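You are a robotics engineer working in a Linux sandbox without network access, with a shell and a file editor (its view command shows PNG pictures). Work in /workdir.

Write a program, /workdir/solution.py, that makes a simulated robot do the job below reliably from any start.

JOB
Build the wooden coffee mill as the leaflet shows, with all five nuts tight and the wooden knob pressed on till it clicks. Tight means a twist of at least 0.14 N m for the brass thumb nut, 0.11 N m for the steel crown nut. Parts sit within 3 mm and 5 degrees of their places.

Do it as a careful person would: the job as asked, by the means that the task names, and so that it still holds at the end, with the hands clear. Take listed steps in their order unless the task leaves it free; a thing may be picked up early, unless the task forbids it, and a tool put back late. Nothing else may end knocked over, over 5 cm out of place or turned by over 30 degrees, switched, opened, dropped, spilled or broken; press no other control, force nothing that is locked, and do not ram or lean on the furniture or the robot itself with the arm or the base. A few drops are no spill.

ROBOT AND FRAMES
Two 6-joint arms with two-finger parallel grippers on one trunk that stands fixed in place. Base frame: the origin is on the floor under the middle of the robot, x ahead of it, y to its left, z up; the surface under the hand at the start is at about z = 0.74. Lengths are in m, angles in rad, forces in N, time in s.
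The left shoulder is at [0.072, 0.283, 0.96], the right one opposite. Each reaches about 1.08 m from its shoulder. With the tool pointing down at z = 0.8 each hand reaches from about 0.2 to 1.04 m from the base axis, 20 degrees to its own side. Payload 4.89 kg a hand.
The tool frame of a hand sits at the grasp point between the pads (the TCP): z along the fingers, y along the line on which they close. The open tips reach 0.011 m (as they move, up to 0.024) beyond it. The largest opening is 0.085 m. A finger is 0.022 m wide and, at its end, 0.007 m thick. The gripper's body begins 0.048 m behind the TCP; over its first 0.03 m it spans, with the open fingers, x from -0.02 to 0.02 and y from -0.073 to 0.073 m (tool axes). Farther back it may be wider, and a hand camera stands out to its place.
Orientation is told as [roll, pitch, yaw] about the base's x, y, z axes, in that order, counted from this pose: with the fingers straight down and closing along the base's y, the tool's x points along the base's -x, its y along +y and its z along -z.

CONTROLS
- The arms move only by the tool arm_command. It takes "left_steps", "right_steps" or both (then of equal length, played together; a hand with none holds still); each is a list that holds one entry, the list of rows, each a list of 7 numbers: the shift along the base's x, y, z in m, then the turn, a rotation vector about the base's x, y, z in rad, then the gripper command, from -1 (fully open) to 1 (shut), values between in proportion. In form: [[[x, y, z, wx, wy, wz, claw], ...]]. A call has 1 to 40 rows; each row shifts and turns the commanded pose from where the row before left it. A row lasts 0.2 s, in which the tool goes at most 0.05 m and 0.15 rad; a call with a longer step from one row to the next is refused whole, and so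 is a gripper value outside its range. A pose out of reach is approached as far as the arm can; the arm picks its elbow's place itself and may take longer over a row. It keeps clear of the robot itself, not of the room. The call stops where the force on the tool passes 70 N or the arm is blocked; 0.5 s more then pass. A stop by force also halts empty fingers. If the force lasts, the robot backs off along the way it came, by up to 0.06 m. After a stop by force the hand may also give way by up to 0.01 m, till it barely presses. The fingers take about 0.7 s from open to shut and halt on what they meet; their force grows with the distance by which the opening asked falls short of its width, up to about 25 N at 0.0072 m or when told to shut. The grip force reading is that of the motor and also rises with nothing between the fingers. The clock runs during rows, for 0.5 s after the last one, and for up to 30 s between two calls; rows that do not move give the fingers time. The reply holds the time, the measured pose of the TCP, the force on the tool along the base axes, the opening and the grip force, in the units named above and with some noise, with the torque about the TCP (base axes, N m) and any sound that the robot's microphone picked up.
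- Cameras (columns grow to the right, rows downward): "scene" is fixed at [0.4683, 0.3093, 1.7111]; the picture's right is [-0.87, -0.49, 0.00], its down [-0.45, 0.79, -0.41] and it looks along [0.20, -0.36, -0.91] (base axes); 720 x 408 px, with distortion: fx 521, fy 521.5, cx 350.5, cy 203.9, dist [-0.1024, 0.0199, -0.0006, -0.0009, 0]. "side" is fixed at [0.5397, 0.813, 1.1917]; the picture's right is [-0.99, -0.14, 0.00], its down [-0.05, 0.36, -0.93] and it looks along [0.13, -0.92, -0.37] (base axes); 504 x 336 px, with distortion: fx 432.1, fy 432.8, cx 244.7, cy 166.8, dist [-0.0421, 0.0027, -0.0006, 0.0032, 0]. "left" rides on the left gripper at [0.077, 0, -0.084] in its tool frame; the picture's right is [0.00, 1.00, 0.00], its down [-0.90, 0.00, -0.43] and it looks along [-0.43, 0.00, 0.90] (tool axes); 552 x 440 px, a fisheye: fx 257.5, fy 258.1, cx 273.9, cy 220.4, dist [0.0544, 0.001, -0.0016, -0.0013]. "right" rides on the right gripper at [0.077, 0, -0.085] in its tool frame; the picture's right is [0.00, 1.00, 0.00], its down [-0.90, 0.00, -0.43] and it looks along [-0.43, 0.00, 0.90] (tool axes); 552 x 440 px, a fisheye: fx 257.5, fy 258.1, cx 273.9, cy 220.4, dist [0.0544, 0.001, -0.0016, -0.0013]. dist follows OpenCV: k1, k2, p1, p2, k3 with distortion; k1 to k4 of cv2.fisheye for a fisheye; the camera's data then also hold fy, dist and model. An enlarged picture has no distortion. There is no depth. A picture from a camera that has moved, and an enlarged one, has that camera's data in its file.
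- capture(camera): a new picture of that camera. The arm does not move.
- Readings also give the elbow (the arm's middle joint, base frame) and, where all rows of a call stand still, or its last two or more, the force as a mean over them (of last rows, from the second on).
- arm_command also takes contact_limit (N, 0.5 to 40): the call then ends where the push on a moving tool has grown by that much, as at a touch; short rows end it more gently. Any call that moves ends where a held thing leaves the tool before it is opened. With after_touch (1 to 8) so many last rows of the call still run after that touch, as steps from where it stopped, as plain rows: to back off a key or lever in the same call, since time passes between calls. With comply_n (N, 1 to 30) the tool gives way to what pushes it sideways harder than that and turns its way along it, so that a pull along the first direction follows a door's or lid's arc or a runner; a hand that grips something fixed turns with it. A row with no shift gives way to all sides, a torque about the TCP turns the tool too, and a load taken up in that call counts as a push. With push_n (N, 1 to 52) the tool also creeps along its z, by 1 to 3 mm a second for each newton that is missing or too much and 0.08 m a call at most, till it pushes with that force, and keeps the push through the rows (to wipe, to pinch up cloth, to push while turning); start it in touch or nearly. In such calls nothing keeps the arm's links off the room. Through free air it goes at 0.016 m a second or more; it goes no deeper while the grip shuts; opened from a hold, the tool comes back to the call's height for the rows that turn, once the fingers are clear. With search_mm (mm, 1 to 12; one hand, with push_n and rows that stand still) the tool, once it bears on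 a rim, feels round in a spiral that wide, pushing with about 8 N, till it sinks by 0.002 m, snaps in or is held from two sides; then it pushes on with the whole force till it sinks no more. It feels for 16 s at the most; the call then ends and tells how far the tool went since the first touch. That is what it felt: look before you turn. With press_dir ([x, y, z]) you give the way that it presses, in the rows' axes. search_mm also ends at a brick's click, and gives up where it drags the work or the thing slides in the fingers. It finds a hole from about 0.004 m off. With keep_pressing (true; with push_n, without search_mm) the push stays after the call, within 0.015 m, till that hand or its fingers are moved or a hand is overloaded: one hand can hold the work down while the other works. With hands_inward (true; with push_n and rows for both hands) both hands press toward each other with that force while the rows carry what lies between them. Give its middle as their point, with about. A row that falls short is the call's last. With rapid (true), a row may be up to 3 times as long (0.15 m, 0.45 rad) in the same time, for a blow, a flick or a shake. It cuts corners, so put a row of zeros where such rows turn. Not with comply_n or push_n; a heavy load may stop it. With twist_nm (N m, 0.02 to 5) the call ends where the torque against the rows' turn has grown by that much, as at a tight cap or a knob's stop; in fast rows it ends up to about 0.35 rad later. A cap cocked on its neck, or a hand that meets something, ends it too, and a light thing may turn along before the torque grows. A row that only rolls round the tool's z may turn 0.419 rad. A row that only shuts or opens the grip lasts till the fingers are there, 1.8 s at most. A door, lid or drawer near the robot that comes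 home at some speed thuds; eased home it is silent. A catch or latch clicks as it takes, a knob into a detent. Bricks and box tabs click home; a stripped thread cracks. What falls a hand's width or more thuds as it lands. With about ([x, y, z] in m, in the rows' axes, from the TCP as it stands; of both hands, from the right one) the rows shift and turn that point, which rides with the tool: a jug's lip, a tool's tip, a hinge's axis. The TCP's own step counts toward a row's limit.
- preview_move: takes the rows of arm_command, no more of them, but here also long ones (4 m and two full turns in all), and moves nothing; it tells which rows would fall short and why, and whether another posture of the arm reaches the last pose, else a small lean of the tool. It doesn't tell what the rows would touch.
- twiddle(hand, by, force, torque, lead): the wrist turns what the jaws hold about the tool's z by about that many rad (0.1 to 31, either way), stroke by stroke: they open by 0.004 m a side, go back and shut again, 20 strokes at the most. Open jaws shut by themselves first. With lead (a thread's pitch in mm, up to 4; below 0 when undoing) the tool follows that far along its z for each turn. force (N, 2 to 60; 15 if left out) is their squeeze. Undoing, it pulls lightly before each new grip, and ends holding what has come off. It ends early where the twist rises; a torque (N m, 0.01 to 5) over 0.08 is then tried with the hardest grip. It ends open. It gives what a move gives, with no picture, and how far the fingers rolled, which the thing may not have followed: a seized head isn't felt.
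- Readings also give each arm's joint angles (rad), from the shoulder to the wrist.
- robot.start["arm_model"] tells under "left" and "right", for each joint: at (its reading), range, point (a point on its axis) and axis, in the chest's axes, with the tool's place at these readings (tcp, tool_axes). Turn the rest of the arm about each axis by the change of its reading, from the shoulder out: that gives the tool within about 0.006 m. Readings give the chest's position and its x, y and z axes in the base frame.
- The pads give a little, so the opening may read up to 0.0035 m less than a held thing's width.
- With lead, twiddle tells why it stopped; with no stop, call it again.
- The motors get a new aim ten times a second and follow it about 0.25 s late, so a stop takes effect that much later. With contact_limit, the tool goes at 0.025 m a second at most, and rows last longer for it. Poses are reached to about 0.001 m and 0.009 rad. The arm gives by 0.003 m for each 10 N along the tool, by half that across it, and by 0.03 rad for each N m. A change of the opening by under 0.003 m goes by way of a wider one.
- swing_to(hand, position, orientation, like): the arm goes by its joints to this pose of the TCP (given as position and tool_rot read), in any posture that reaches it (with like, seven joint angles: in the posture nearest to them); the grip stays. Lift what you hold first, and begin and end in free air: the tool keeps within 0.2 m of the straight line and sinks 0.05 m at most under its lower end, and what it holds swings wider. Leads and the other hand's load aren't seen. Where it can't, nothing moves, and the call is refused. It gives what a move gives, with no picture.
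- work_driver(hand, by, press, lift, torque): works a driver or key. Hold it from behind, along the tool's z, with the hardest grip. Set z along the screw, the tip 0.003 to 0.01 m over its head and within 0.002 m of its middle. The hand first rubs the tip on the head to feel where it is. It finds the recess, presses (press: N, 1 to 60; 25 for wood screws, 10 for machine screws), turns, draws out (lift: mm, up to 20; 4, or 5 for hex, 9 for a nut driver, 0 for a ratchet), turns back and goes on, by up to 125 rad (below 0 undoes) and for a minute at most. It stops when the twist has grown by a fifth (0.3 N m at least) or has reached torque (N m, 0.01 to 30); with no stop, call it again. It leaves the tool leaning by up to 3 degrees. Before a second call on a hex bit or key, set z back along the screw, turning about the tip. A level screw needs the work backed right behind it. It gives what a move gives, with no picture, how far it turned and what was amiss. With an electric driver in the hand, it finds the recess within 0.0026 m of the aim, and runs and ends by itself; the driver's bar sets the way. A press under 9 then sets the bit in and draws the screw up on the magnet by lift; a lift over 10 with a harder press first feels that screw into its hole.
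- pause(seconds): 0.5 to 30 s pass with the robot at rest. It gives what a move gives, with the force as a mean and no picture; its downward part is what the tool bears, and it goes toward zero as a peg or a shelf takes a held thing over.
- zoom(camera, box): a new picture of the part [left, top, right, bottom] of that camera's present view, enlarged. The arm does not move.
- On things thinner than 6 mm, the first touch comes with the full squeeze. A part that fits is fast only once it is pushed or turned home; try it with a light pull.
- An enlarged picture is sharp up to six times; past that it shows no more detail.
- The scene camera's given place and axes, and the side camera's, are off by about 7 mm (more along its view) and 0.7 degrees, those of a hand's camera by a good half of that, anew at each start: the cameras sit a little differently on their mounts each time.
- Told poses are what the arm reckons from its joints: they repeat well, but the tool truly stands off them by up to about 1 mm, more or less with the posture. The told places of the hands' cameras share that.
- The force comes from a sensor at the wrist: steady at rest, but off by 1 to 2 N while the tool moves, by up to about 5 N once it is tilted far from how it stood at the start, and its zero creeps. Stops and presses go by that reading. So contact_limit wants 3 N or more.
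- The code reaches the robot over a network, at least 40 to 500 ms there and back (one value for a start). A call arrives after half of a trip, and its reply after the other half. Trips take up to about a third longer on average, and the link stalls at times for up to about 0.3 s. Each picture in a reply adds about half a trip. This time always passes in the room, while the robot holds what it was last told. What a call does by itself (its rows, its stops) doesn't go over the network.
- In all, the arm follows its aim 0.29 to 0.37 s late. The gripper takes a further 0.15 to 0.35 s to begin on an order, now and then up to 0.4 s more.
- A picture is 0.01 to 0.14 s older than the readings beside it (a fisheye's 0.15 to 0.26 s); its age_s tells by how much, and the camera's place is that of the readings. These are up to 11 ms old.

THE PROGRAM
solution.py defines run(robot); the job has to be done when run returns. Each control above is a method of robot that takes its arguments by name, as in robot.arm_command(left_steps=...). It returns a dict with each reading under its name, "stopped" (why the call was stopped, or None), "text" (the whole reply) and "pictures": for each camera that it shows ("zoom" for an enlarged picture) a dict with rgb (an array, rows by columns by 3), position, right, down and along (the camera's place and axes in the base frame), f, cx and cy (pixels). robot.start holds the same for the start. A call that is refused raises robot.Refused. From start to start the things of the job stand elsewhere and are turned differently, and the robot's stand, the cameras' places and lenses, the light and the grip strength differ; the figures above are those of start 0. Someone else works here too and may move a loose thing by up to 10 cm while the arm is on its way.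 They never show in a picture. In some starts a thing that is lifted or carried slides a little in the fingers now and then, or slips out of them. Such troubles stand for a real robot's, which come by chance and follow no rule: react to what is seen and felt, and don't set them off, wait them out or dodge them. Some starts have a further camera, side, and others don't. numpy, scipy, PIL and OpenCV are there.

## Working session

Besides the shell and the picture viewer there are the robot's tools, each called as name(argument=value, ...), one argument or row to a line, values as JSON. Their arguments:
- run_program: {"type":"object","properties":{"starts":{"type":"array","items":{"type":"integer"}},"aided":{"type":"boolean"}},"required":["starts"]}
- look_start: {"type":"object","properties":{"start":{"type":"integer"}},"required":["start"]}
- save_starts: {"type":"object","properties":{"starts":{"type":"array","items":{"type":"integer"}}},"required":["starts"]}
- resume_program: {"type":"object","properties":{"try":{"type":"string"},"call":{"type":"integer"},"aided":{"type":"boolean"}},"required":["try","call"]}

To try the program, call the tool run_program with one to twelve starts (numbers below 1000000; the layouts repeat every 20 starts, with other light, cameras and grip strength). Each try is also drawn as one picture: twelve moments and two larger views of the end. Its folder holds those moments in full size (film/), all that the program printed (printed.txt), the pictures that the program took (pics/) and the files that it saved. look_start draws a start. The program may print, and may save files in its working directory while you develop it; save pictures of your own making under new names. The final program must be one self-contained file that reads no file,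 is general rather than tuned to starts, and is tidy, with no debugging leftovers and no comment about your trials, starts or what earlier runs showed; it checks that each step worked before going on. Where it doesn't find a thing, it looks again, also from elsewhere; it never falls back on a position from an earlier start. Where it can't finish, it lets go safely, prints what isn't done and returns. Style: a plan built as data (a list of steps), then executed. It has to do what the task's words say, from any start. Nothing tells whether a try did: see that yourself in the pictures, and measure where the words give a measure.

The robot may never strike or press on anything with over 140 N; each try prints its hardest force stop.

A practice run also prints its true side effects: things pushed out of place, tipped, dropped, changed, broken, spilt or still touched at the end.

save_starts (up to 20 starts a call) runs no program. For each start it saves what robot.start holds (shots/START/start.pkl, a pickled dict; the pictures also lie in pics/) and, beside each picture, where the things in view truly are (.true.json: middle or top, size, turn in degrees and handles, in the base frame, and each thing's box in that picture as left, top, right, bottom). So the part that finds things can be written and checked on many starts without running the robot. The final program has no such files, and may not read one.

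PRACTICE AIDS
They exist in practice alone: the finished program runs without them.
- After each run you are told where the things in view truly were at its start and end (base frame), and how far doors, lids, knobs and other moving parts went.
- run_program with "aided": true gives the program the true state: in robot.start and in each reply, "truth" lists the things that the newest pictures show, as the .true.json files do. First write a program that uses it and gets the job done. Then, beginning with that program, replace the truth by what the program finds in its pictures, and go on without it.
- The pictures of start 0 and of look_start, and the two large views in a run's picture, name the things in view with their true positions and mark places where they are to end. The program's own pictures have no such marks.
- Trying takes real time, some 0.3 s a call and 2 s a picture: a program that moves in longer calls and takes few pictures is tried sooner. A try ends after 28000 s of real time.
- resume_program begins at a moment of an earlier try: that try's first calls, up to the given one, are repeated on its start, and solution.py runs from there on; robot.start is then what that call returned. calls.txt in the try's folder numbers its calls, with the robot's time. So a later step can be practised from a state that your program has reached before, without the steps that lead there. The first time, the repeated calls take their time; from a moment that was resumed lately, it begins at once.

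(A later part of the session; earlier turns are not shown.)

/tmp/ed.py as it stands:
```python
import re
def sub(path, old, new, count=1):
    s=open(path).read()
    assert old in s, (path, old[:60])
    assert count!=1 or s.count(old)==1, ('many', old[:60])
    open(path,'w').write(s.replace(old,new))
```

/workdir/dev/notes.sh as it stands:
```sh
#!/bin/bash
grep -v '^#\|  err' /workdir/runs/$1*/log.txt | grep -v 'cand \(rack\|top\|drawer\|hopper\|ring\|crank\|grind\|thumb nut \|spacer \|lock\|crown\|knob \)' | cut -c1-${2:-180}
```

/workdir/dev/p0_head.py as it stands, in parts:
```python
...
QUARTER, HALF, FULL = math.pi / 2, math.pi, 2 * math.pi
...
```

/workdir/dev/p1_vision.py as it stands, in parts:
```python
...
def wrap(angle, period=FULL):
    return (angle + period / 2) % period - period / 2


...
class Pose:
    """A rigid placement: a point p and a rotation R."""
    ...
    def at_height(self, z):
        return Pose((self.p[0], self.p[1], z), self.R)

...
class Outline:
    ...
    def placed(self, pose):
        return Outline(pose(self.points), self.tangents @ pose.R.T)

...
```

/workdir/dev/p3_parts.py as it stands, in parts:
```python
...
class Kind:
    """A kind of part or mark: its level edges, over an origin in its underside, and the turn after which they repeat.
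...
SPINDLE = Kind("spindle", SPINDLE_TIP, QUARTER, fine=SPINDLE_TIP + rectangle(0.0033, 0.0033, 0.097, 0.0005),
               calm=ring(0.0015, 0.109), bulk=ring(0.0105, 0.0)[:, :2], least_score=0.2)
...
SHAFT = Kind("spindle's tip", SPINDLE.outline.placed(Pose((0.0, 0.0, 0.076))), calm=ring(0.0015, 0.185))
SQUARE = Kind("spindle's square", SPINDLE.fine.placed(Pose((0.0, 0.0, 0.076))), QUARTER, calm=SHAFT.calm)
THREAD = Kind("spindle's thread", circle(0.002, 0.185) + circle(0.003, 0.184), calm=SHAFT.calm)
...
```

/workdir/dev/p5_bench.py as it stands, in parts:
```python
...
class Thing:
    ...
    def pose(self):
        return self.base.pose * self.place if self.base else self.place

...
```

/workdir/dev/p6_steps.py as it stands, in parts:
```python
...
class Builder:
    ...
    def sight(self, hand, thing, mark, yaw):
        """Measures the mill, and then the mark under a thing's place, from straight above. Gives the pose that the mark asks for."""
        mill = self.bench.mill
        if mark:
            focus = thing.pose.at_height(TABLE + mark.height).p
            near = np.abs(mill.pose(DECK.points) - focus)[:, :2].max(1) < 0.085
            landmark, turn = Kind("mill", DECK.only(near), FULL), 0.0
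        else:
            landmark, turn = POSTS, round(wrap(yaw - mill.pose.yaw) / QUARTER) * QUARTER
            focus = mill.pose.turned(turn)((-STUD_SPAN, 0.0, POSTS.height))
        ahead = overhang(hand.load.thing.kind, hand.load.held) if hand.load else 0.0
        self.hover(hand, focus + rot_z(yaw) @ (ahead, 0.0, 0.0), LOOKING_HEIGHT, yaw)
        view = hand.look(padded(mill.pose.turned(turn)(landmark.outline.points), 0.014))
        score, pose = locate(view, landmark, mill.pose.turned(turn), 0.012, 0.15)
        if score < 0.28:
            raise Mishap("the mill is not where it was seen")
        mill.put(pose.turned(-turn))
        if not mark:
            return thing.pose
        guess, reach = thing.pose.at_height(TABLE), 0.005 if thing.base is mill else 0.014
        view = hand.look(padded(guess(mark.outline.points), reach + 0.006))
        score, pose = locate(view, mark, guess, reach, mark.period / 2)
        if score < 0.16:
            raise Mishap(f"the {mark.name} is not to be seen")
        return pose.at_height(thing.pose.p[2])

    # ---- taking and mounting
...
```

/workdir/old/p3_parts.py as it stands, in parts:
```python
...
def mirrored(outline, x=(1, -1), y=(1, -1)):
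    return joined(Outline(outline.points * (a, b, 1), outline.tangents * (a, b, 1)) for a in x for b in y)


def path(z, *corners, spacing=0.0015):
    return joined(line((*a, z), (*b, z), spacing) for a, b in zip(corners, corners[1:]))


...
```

View /workdir/my/m.png

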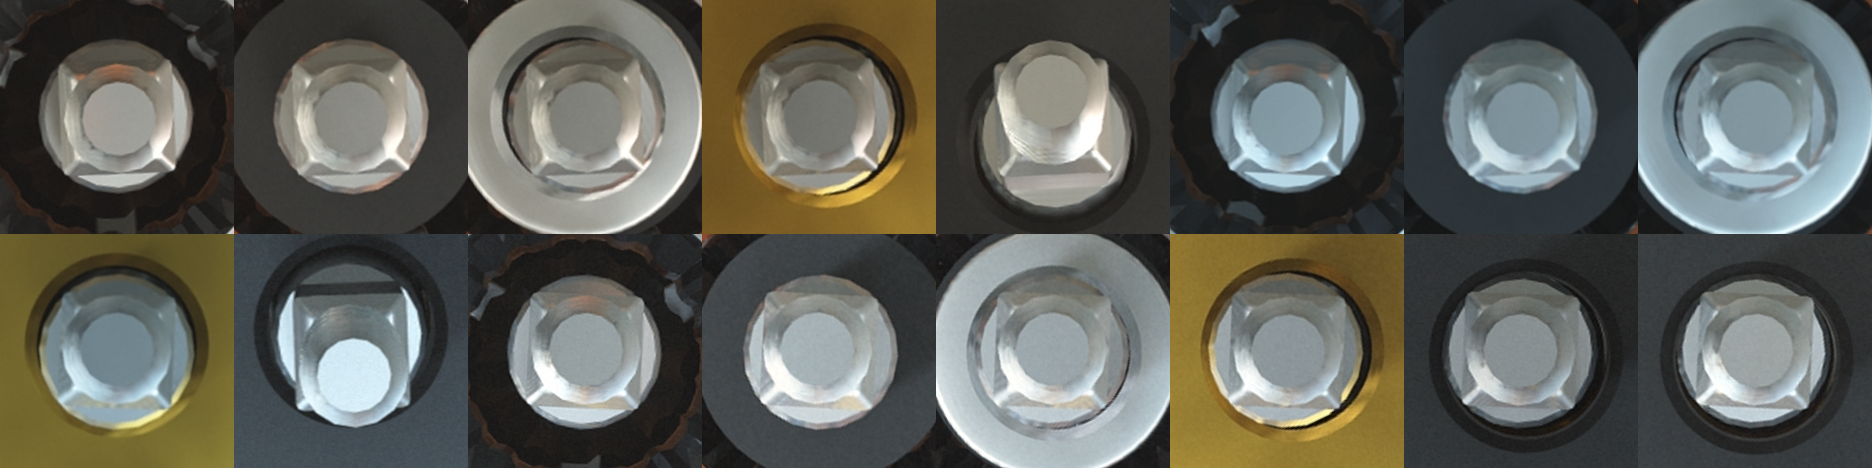

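```bash
cd /workdir; cat > /tmp/e7.py <<'EOF'
import sys; sys.path.insert(0,'/tmp')
from ed import sub
P='/workdir/dev/p6_steps.py'
sub('/workdir/dev/p3_parts.py','''SQUARE = Kind("spindle's square", SPINDLE.fine.placed(Pose((0.0, 0.0, 0.076))), QUARTER, calm=SHAFT.calm)''',
'''RIDGES = mirrored(path(0.097, (0.0023, 0.0023), (0.0034, 0.0034), spacing=0.0002))
SQUARE = Kind("spindle's square", (SPINDLE.fine + RIDGES).placed(Pose((0.0, 0.0, 0.076))), QUARTER, calm=SHAFT.calm)''')
sub(P,'''        return pose.at_height(thing.pose.p[2])
''','''        turned = abs(wrap(pose.yaw - guess.yaw)) > 0.07
        return Pose((*pose.p[:2], thing.pose.p[2]), pose.R if turned else guess.R)
''')
EOF
python3 /tmp/e7.py; grep -n "^#\(18[0-9]\|21[0-9]\|25[6-9]\|26[0-9]\) " runs/036_start36/log.txt | cut -c1-220; dev/notes.sh 036_start36 200 | awk '/===== 10 /,/===== 11 /' | grep cand | cut -c1-150 | head -30
```

```text
374:#180 s10 t=428.7 (1.4s) arm_command left  p=[0.8528, -0.0136, 0.8512] r=[0.002, -0.003, -1.52] F=[0.11, 0.26, -0.34] T=[-0.03, 0.03, 0.02] w=0.0587 g=0.1  
376:#181 s10 t=431.2 (1.7s) arm_command left  p=[0.8824, 0.0656, 0.8041] r=[0.002, 0.004, -1.529] F=[-0.2, 0.4, -0.2] T=[-0.08, -0.05, 0.03] w=0.0587 g=0.0  
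379:#182 s10 t=434.0 (2.7s) arm_command left {'contact_limit': 4} p=[0.8825, 0.0657, 0.7694] r=[0.0, 0.004, -1.529] F=[0.2, 0.4, 0.8] T=[-0.08, -0.01, 0.02] w=0.0587 g=0.0 STOP stopped in row 10 (left hand): touch 
382:#185 s10 t=436.1 (1.0s) arm_command left  p=[0.8825, 0.0656, 0.7694] r=[0.0, 0.004, -1.529] F=[-0.15, 0.53, 0.35] T=[-0.09, -0.05, 0.03] w=0.067 g=0.1  
384:#186 s10 t=438.0 (1.1s) arm_command left  p=[0.8825, 0.0657, 0.7993] r=[0.0, 0.004, -1.529] F=[0.1, 0.1, -0.8] T=[0.01, 0.0, 0.01] w=0.067 g=0.1  
387:#187 s10 t=443.6 (3.0s) arm_command left  p=[0.4492, 0.4596, 1.0799] r=[0.002, -0.002, 0.002] F=[0.3, 0.0, -0.6] T=[0.02, 0.04, 0.02] w=0.067 g=0.0  
389:#188 s10 t=446.7 (1.9s) arm_command left  p=[0.4263, 0.1912, 1.0823] r=[0.004, 0.0, 0.0] F=[0.2, 0.7, -0.9] T=[-0.09, 0.02, 0.03] w=0.067 g=0.1  
428:#210 s10 t=501.4 (1.4s) arm_command left  p=[0.9091, 0.1207, 0.8509] r=[0.0, -0.002, 1.077] F=[0.25, 0.8, -0.36] T=[-0.13, 0.02, 0.04] w=0.0587 g=0.0  
430:#211 s10 t=505.2 (3.4s) arm_command left  p=[0.8738, 0.089, 0.8035] r=[0.0, -0.002, 0.037] F=[0.2, 0.5, -0.4] T=[-0.07, 0.03, 0.04] w=0.0587 g=0.0  
432:#212 s10 t=506.5 (1.2s) arm_command left  p=[0.8735, 0.0878, 0.8037] r=[0.0, -0.002, 0.037] F=[-0.3, 0.3, -0.3] T=[-0.03, -0.05, 0.02] w=0.0587 g=0.0  
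434:#213 s10 t=509.4 (2.3s) arm_command left {'contact_limit': 4} p=[0.874, 0.0878, 0.7634] r=[0.0, -0.002, 0.037] F=[-0.2, 0.3, -0.2] T=[-0.04, -0.05, 0.01] w=0.0587 g=0.0  
436:#214 s10 t=511.7 (2.7s) arm_command left  p=[0.874, 0.0878, 0.7636] r=[0.002, -0.002, 0.035] F=[-0.01, 0.26, -0.23] T=[-0.02, 0.07, 0.03] w=0.0428 g=19.7  
439:#216 s10 t=514.1 (3.1s) arm_command left  p=[0.874, 0.088, 0.7882] r=[0.002, -0.002, 0.037] F=[-0.1, -0.2, -1.7] T=[0.04, -0.03, 0.01] w=0.0428 g=19.4  
441:#217 s10 t=516.4 (2.7s) arm_command left  p=[0.862, 0.086, 0.8878] r=[0.0, 0.006, 0.03] F=[0.1, 1.1, -1.6] T=[-0.15, 0.0, 0.02] w=0.0 g=16.0 STOP stopped in row 8 (left hand): the held thing left the tool; the comman
443:#218 s10 t=517.9 (1.5s) arm_command left  p=[0.8627, 0.0852, 0.8892] r=[0.002, 0.002, 0.03] F=[0.21, 0.23, -0.42] T=[-0.04, 0.03, 0.02] w=0.0 g=16.1  
511:#257 s10 t=611.6 (2.8s) arm_command left  p=[0.7101, 0.0906, 0.8839] r=[0.003, 0.005, -0.004] F=[-0.4, 0.3, -1.1] T=[-0.02, -0.08, 0.05] w=0.0428 g=19.7  
513:#258 s10 t=612.9 (1.4s) arm_command left  p=[0.7103, 0.0903, 0.8747] r=[0.003, 0.005, -0.004] F=[-0.5, 0.4, -1.2] T=[-0.03, -0.07, 0.02] w=0.0428 g=19.8  
515:#259 s10 t=614.6 (1.9s) arm_command left  p=[0.7104, 0.0895, 0.8742] r=[0.005, 0.007, 0.005] F=[-0.1, 0.5, -1.2] T=[-0.03, 0.0, 0.03] w=0.0428 g=19.5  
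517:#260 s10 t=616.4 (2.0s) arm_command left  p=[0.7098, 0.0898, 0.8743] r=[-0.002, 0.007, -0.004] F=[-0.2, 0.7, -1.5] T=[-0.07, -0.04, 0.01] w=0.0428 g=19.1  
519:#261 s10 t=618.1 (2.1s) arm_command left  p=[0.7109, 0.0897, 0.874] r=[0.0, 0.008, 0.005] F=[-0.4, 0.2, -1.2] T=[-0.01, -0.04, 0.01] w=0.0428 g=19.3  
521:#262 s10 t=619.8 (2.1s) arm_command left  p=[0.7099, 0.0899, 0.8743] r=[0.002, 0.008, -0.001] F=[0.2, 0.0, -1.7] T=[0.02, 0.03, 0.01] w=0.0428 g=19.9  
523:#263 s10 t=621.5 (2.2s) arm_command left  p=[0.7101, 0.0899, 0.8738] r=[0.003, 0.007, 0.005] F=[-0.3, 0.8, -2.0] T=[-0.07, -0.06, 0.02] w=0.0428 g=19.5  
525:#264 s10 t=623.2 (2.3s) arm_command left  p=[0.7098, 0.0886, 0.8742] r=[0.005, 0.009, -0.002] F=[0.2, 0.5, -1.8] T=[-0.03, 0.01, 0.02] w=0.0428 g=19.6  
527:#265 s10 t=624.9 (1.9s) arm_command left  p=[0.7101, 0.09, 0.8741] r=[0.0, 0.009, 0.005] F=[-0.1, 0.2, -1.7] T=[-0.01, -0.01, 0.02] w=0.0428 g=20.1  
529:#266 s10 t=626.6 (2.0s) arm_command left  p=[0.7102, 0.0897, 0.8741] r=[0.002, 0.009, -0.002] F=[0.4, 0.7, -1.4] T=[-0.07, 0.04, 0.03] w=0.0428 g=19.7  
531:#267 s10 t=628.2 (2.3s) arm_command left {'contact_limit': 4} p=[0.7102, 0.0897, 0.8712] r=[0.0, 0.007, -0.003] F=[-1.2, -0.1, 0.3] T=[-0.03, -0.05, -0.01] w=0.0428 g=19.7 STOP stopped in row 4 (left hand): touch 
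533:#268 s10 t=629.7 (2.4s) arm_command left {'contact_limit': 6} p=[0.7101, 0.0897, 0.871] r=[-0.002, 0.007, -0.003] F=[-1.2, 0.5, 0.8] T=[-0.06, -0.1, -0.02] w=0.0428 g=19.5 STOP stopped in row 4 (left hand): touch 
536:#269 s10 t=631.4 (2.3s) arm_command left  p=[0.7097, 0.0894, 0.8812] r=[0.001, 0.009, -0.002] F=[-0.4, 0.2, -1.3] T=[-0.01, -0.08, 0.02] w=0.0428 g=19.3  
   cand mill 0.30(0.708,0.053,0) 0.19(0.741,0.099,0) 0.18(0.698,-0.040,78)
   cand mill 0.38(0.708,0.054,0) 0.16(0.712,0.097,9) 0.16(0.814,-0.045,40)
```

```bash
cd /workdir; ls; ls dev; wc -l dev/p*.py; cat dev/build.sh
```

```text
__pycache__
bak
bak2
dev
my
old
pics
runs
shots
solution.py
start0
F0.pkl
build.sh
cal0.pkl
cal_an.py
cand0.pkl
cand10.pkl
cfg.py
cfg_drops.py
cfg_drops2.py
cfg_slip.py
cfg_test.py
dbg.py
geo1.py
geo2.py
geo3.py
geo4.py
lg.sh
lib0.py
mock.py
mont.py
notes.sh
off.py
p0_head.py
p1_vision.py
p2_hand.py
p3_parts.py
p4_search.py
p5_bench.py
p6_steps.py
p7_plan.py
pairs.py
sh.py
t.py
t2.py
t_survey.py
tools.py
truth.py
x1.py
x10.py
x2.py
x3.py
x4.py
x5.py
x6.py
x7.py
x8.py
x9.py
x_common.py
   27 dev/p0_head.py
  241 dev/p1_vision.py
  189 dev/p2_hand.py
  191 dev/p3_parts.py
  132 dev/p4_search.py
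  194 dev/p5_bench.py
  703 dev/p6_steps.py
   76 dev/p7_plan.py
   21 dev/pairs.py
 1774 total
#!/bin/bash
cd /workdir; cat dev/p[0-9]_*.py > solution.py; for f in "$@"; do cat dev/$f.py >> solution.py; done; python3 -m py_compile solution.py && wc -l solution.py
```

```bash
cd /workdir; cat dev/p0*.py dev/p1*.py
```

```text
"""Builds the wooden coffee mill of the leaflet.

The hand cameras survey the table and are calibrated on a thumb nut. Each part is then looked at from close above,
gripped, carried over the mill, whose marks are measured by the same hand, and lowered into its seat by feel.
PLAN, at the end of the file, lists the steps; run works through them and tries a step again when it goes wrong.
"""
import functools
import itertools
import math
import operator
from dataclasses import dataclass

import cv2
import numpy as np
from scipy import fft
from scipy.optimize import least_squares
from scipy.spatial.transform import Rotation

TABLE = 0.74
QUARTER, HALF, FULL = math.pi / 2, math.pi, 2 * math.pi
FIRST = operator.itemgetter(0)


class Mishap(Exception):
    """Something was not as the step expected it."""


# ---------------------------------------------------------------- geometry

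UP = np.array([0.0, 0.0, 1.0])


def rot_z(angle):
    c, s = math.cos(angle), math.sin(angle)
    return np.array([[c, -s, 0.0], [s, c, 0.0], [0.0, 0.0, 1.0]])


def rot_vec(vector):
    return Rotation.from_rotvec(vector).as_matrix()


def wrap(angle, period=FULL):
    return (angle + period / 2) % period - period / 2


def flat(vector):
    """The length of a vector as seen from above."""
    return math.hypot(vector[0], vector[1])


class Pose:
    """A rigid placement: a point p and a rotation R."""

    def __init__(self, p=(0.0, 0.0, 0.0), R=None):
        self.p = np.array(p, float)
        self.R = np.eye(3) if R is None else np.array(R, float)

    @staticmethod
    def level(p, yaw=0.0):
        return Pose(p, rot_z(yaw))

    @staticmethod
    def leaning(p, yaw, lean):
        """A pose whose z axis leans back, away from its x axis."""
        return Pose(p, rot_z(yaw) @ rot_vec([0.0, -lean, 0.0]))

    def __mul__(self, other):
        return Pose(self.p + self.R @ other.p, self.R @ other.R)

    def __call__(self, points):
        return np.asarray(points, float) @ self.R.T + self.p

    def inverse(self):
        return Pose(-self.R.T @ self.p, self.R.T)

    def shifted(self, x=0.0, y=0.0, z=0.0):
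        """The same pose, moved along the base axes."""
        return Pose(self.p + (x, y, z), self.R)

    def at_height(self, z):
        return Pose((self.p[0], self.p[1], z), self.R)

    def turned(self, angle):
        """The same pose, turned about its own z axis."""
        return Pose(self.p, self.R @ rot_z(angle))

    def nudged(self, twist):
        """The pose moved by twist[:3] and turned about its own point by twist[3:]."""
        return Pose(self.p + twist[:3], rot_vec(twist[3:]) @ self.R)

    def twist_to(self, other):
        return np.r_[other.p - self.p, Rotation.from_matrix(other.R @ self.R.T).as_rotvec()]

    @property
    def yaw(self):
        return math.atan2(self.R[1, 0] - self.R[0, 1], self.R[0, 0] + self.R[1, 1])


# ---------------------------------------------------------------- outlines

class Outline:
    """Edges of a part as sample points with their tangents, in the part's own axes."""

    def __init__(self, points, tangents):
        self.points, self.tangents = np.asarray(points, float), np.asarray(tangents, float)

    def __add__(self, other):
        return Outline(np.vstack([self.points, other.points]), np.vstack([self.tangents, other.tangents]))

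    def __len__(self):
        return len(self.points)

    def placed(self, pose):
        return Outline(pose(self.points), self.tangents @ pose.R.T)

    def only(self, keep):
        return Outline(self.points[keep], self.tangents[keep])


def circle(radius, z, x=0.0, y=0.0, count=None):
    a = np.linspace(0, FULL, count or int(np.clip(radius * 5000, 24, 96)), endpoint=False)
    return Outline(np.c_[x + radius * np.cos(a), y + radius * np.sin(a), np.full(len(a), z)],
                   np.c_[-np.sin(a), np.cos(a), np.zeros(len(a))])


def line(a, b, spacing=0.0015):
    a, b = np.array(a, float), np.array(b, float)
    length = np.linalg.norm(b - a)
    count = max(3, int(length / spacing))
    s = (np.arange(count)[:, None] + 1.0) / (count + 1)
    return Outline(a + s * (b - a), np.tile((b - a) / length, (count, 1)))


def joined(outlines):
    return functools.reduce(operator.add, outlines)


def path(z, *corners, spacing=0.0015):
    return joined(line((*a, z), (*b, z), spacing) for a, b in zip(corners, corners[1:]))


def rectangle(x, y, z, spacing=0.0015):
    return path(z, (-x, -y), (x, -y), (x, y), (-x, y), (-x, -y), spacing=spacing)


def mirrored(outline, x=(1, -1), y=(1, -1)):
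    return joined(Outline(outline.points * (a, b, 1), outline.tangents * (a, b, 1)) for a in x for b in y)


def ring(radius, z, count=12):
    return circle(radius, z, count=count).points


# ---------------------------------------------------------------- pictures

FAINT_EDGE = 0.06


def sample(image, uv):
    """Bilinear samples of an image at pixel places uv (..., 2); zero outside of it."""
    places = np.asarray(uv, np.float32).reshape(-1, 2)
    count = len(places)
    padded = np.zeros((-(-count // 1024) * 1024, 2), np.float32)
    padded[:count] = places
    values = cv2.remap(image, padded.reshape(-1, 1024, 2), None, cv2.INTER_LINEAR)
    return values.reshape(len(padded), -1)[:count].reshape(uv.shape[:-1] + image.shape[2:])


def doubled_angles(gx, gy):
    """Edge direction as a doubled angle, from the slopes of the colours; its length nears one at any distinct edge."""
    xx, yy, xy = (gx * gx).sum(2), (gy * gy).sum(2), (gx * gy).sum(2)
    return np.dstack([xx - yy, 2 * xy]) / (xx + yy + FAINT_EDGE ** 2)[..., None]


def camera_pose(picture):
    axes = np.array([picture["right"], picture["down"], picture["along"]], float).T
    return Pose(picture["position"], Rotation.from_matrix(axes).as_matrix())


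class View:
    """An enlarged (undistorted) picture of a hand's camera, and where that hand stood."""

    def __init__(self, picture, hand_pose, mount):
        self.rgb = np.ascontiguousarray(picture["rgb"], np.uint8)
        self.f, self.centre = float(picture["f"]), np.array([picture["cx"], picture["cy"]], float)
        self.hand_pose, self.camera = hand_pose, hand_pose * mount
        self.logarithm = np.log(self.rgb.astype(np.float32) + 25.0)
        self.warmth = np.log(cv2.GaussianBlur(self.rgb.astype(np.float32), (0, 0), 1.5) + 10.0) @ np.float32([1.0, -0.3, -0.7])
        self.table_warmth = np.percentile(self.warmth[::4, ::4], 15)
        self._gradients = {}

    def project(self, points):
        local = (np.asarray(points, float) - self.camera.p) @ self.camera.R
        return local[..., :2] / np.maximum(local[..., 2:], 1e-3) * self.f + self.centre

    def scale(self, point):
        """Pixels per metre at a point."""
        return self.f / max(0.02, (point - self.camera.p) @ self.camera.R[:, 2])

    def inside(self, uv, margin=3):
        rows, columns = self.rgb.shape[:2]
        return ((uv[..., 0] > margin) & (uv[..., 0] < columns - 1 - margin)
                & (uv[..., 1] > margin) & (uv[..., 1] < rows - 1 - margin))

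    def tint(self):
        """For each pixel, how much warmer its colour is than the table, which is the coldest thing around."""
        return self.warmth - self.table_warmth

    def gradients(self, blur):
        """Slopes of the logarithmic colours along columns and rows, scaled to the height of a step."""
        if blur not in self._gradients:
            image = cv2.GaussianBlur(self.logarithm, (0, 0), blur)
            gain = 2.5 * math.hypot(blur, 1.0) / 8
            self._gradients[blur] = (cv2.Sobel(image, cv2.CV_32F, 1, 0) * gain, cv2.Sobel(image, cv2.CV_32F, 0, 1) * gain)
        return self._gradients[blur]

    def edge_places(self, outline):
        """Pixel places and unit normals of an outline that is given in the base frame."""
        uv = self.project(outline.points)
        along = self.project(outline.points + 1e-4 * outline.tangents) - uv
        along /= np.linalg.norm(along, axis=-1, keepdims=True) + 1e-12
        return uv, np.stack([along[..., 1], -along[..., 0]], -1)

    def nearest_edges(self, outline, reach):
        """For each sample: the pixel of the best edge within reach (m), the normal, and a weight."""
        uv, n = self.edge_places(outline)
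        half = max(2.5, reach * self.scale(outline.points.mean(0)))
        steps = np.linspace(-half, half, 25)
        places = uv[:, None] + steps[None, :, None] * n[:, None]
        gx, gy = (sample(g, places) for g in self.gradients(float(np.clip(round(half / 5), 1.0, 3.0))))
        nx, ny = n[:, None, :1], n[:, None, 1:]
        across = np.linalg.norm(gx * nx + gy * ny, axis=2)
        strength = np.maximum(across - 0.7 * np.linalg.norm(gx * ny - gy * nx, axis=2), 0)
        middle = across[:, 1:-1]
        is_peak = (middle >= across[:, :-2]) & (middle > across[:, 2:])
        merit = np.sqrt(strength[:, 1:-1]) * is_peak * np.exp(-0.8 * (steps[1:-1] / half) ** 2)
        k = merit.argmax(1) + 1
        rows = np.arange(len(k))
        before, peak, after = across[rows, k - 1], across[rows, k], across[rows, k + 1]
        offset = steps[k] + (steps[1] - steps[0]) * np.clip(0.5 * (before - after) / (before - 2 * peak + after - 1e-9), -1, 1)
        weight = strength[rows, k] ** 2 / (strength[rows, k] ** 2 + FAINT_EDGE ** 2)
        return uv + offset[:, None] * n, n, weight * (merit.max(1) > 0) * self.inside(uv, half)


def fit_outline(views, outline, pose, freedom, reaches=(0.0012, 0.0007, 0.0004, 0.0004)):
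    """Draws an outline onto the edges of the views. freedom: the usual error of x, y, z and the three turns."""
    freedom = np.asarray(freedom, float)
    free = np.flatnonzero(freedom)
    moved = np.zeros(6)
    for reach in reaches:
        found = [(view, *view.nearest_edges(outline.placed(pose), reach)) for view in views]

        def misses(trial):
            return np.concatenate([((view.project(trial(outline.points)) - uv) * n).sum(1) / view.scale(pose.p)
                                   for view, uv, n, _ in found])

        weights = np.concatenate([entry[3] for entry in found])
        for _ in range(4):
            miss = misses(pose)
            slopes = np.array([(misses(pose.nudged(np.eye(6)[k] * 1e-5)) - miss) / 1e-5 for k in free]).T
            w = weights / (1 + (miss / (0.35 * reach)) ** 2) / (0.0006 ** 2)
            prior = 1 / freedom[free] ** 2
            step = np.zeros(6)
            step[free] = -np.linalg.solve(slopes.T @ (slopes * w[:, None]) + np.diag(prior),
                                          slopes.T @ (w * miss) + prior * moved[free])
            pose, moved = pose.nudged(step), moved + step
    support = float(np.mean(weights * (np.abs(misses(pose)) < 0.00035)))
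    return pose, support
```

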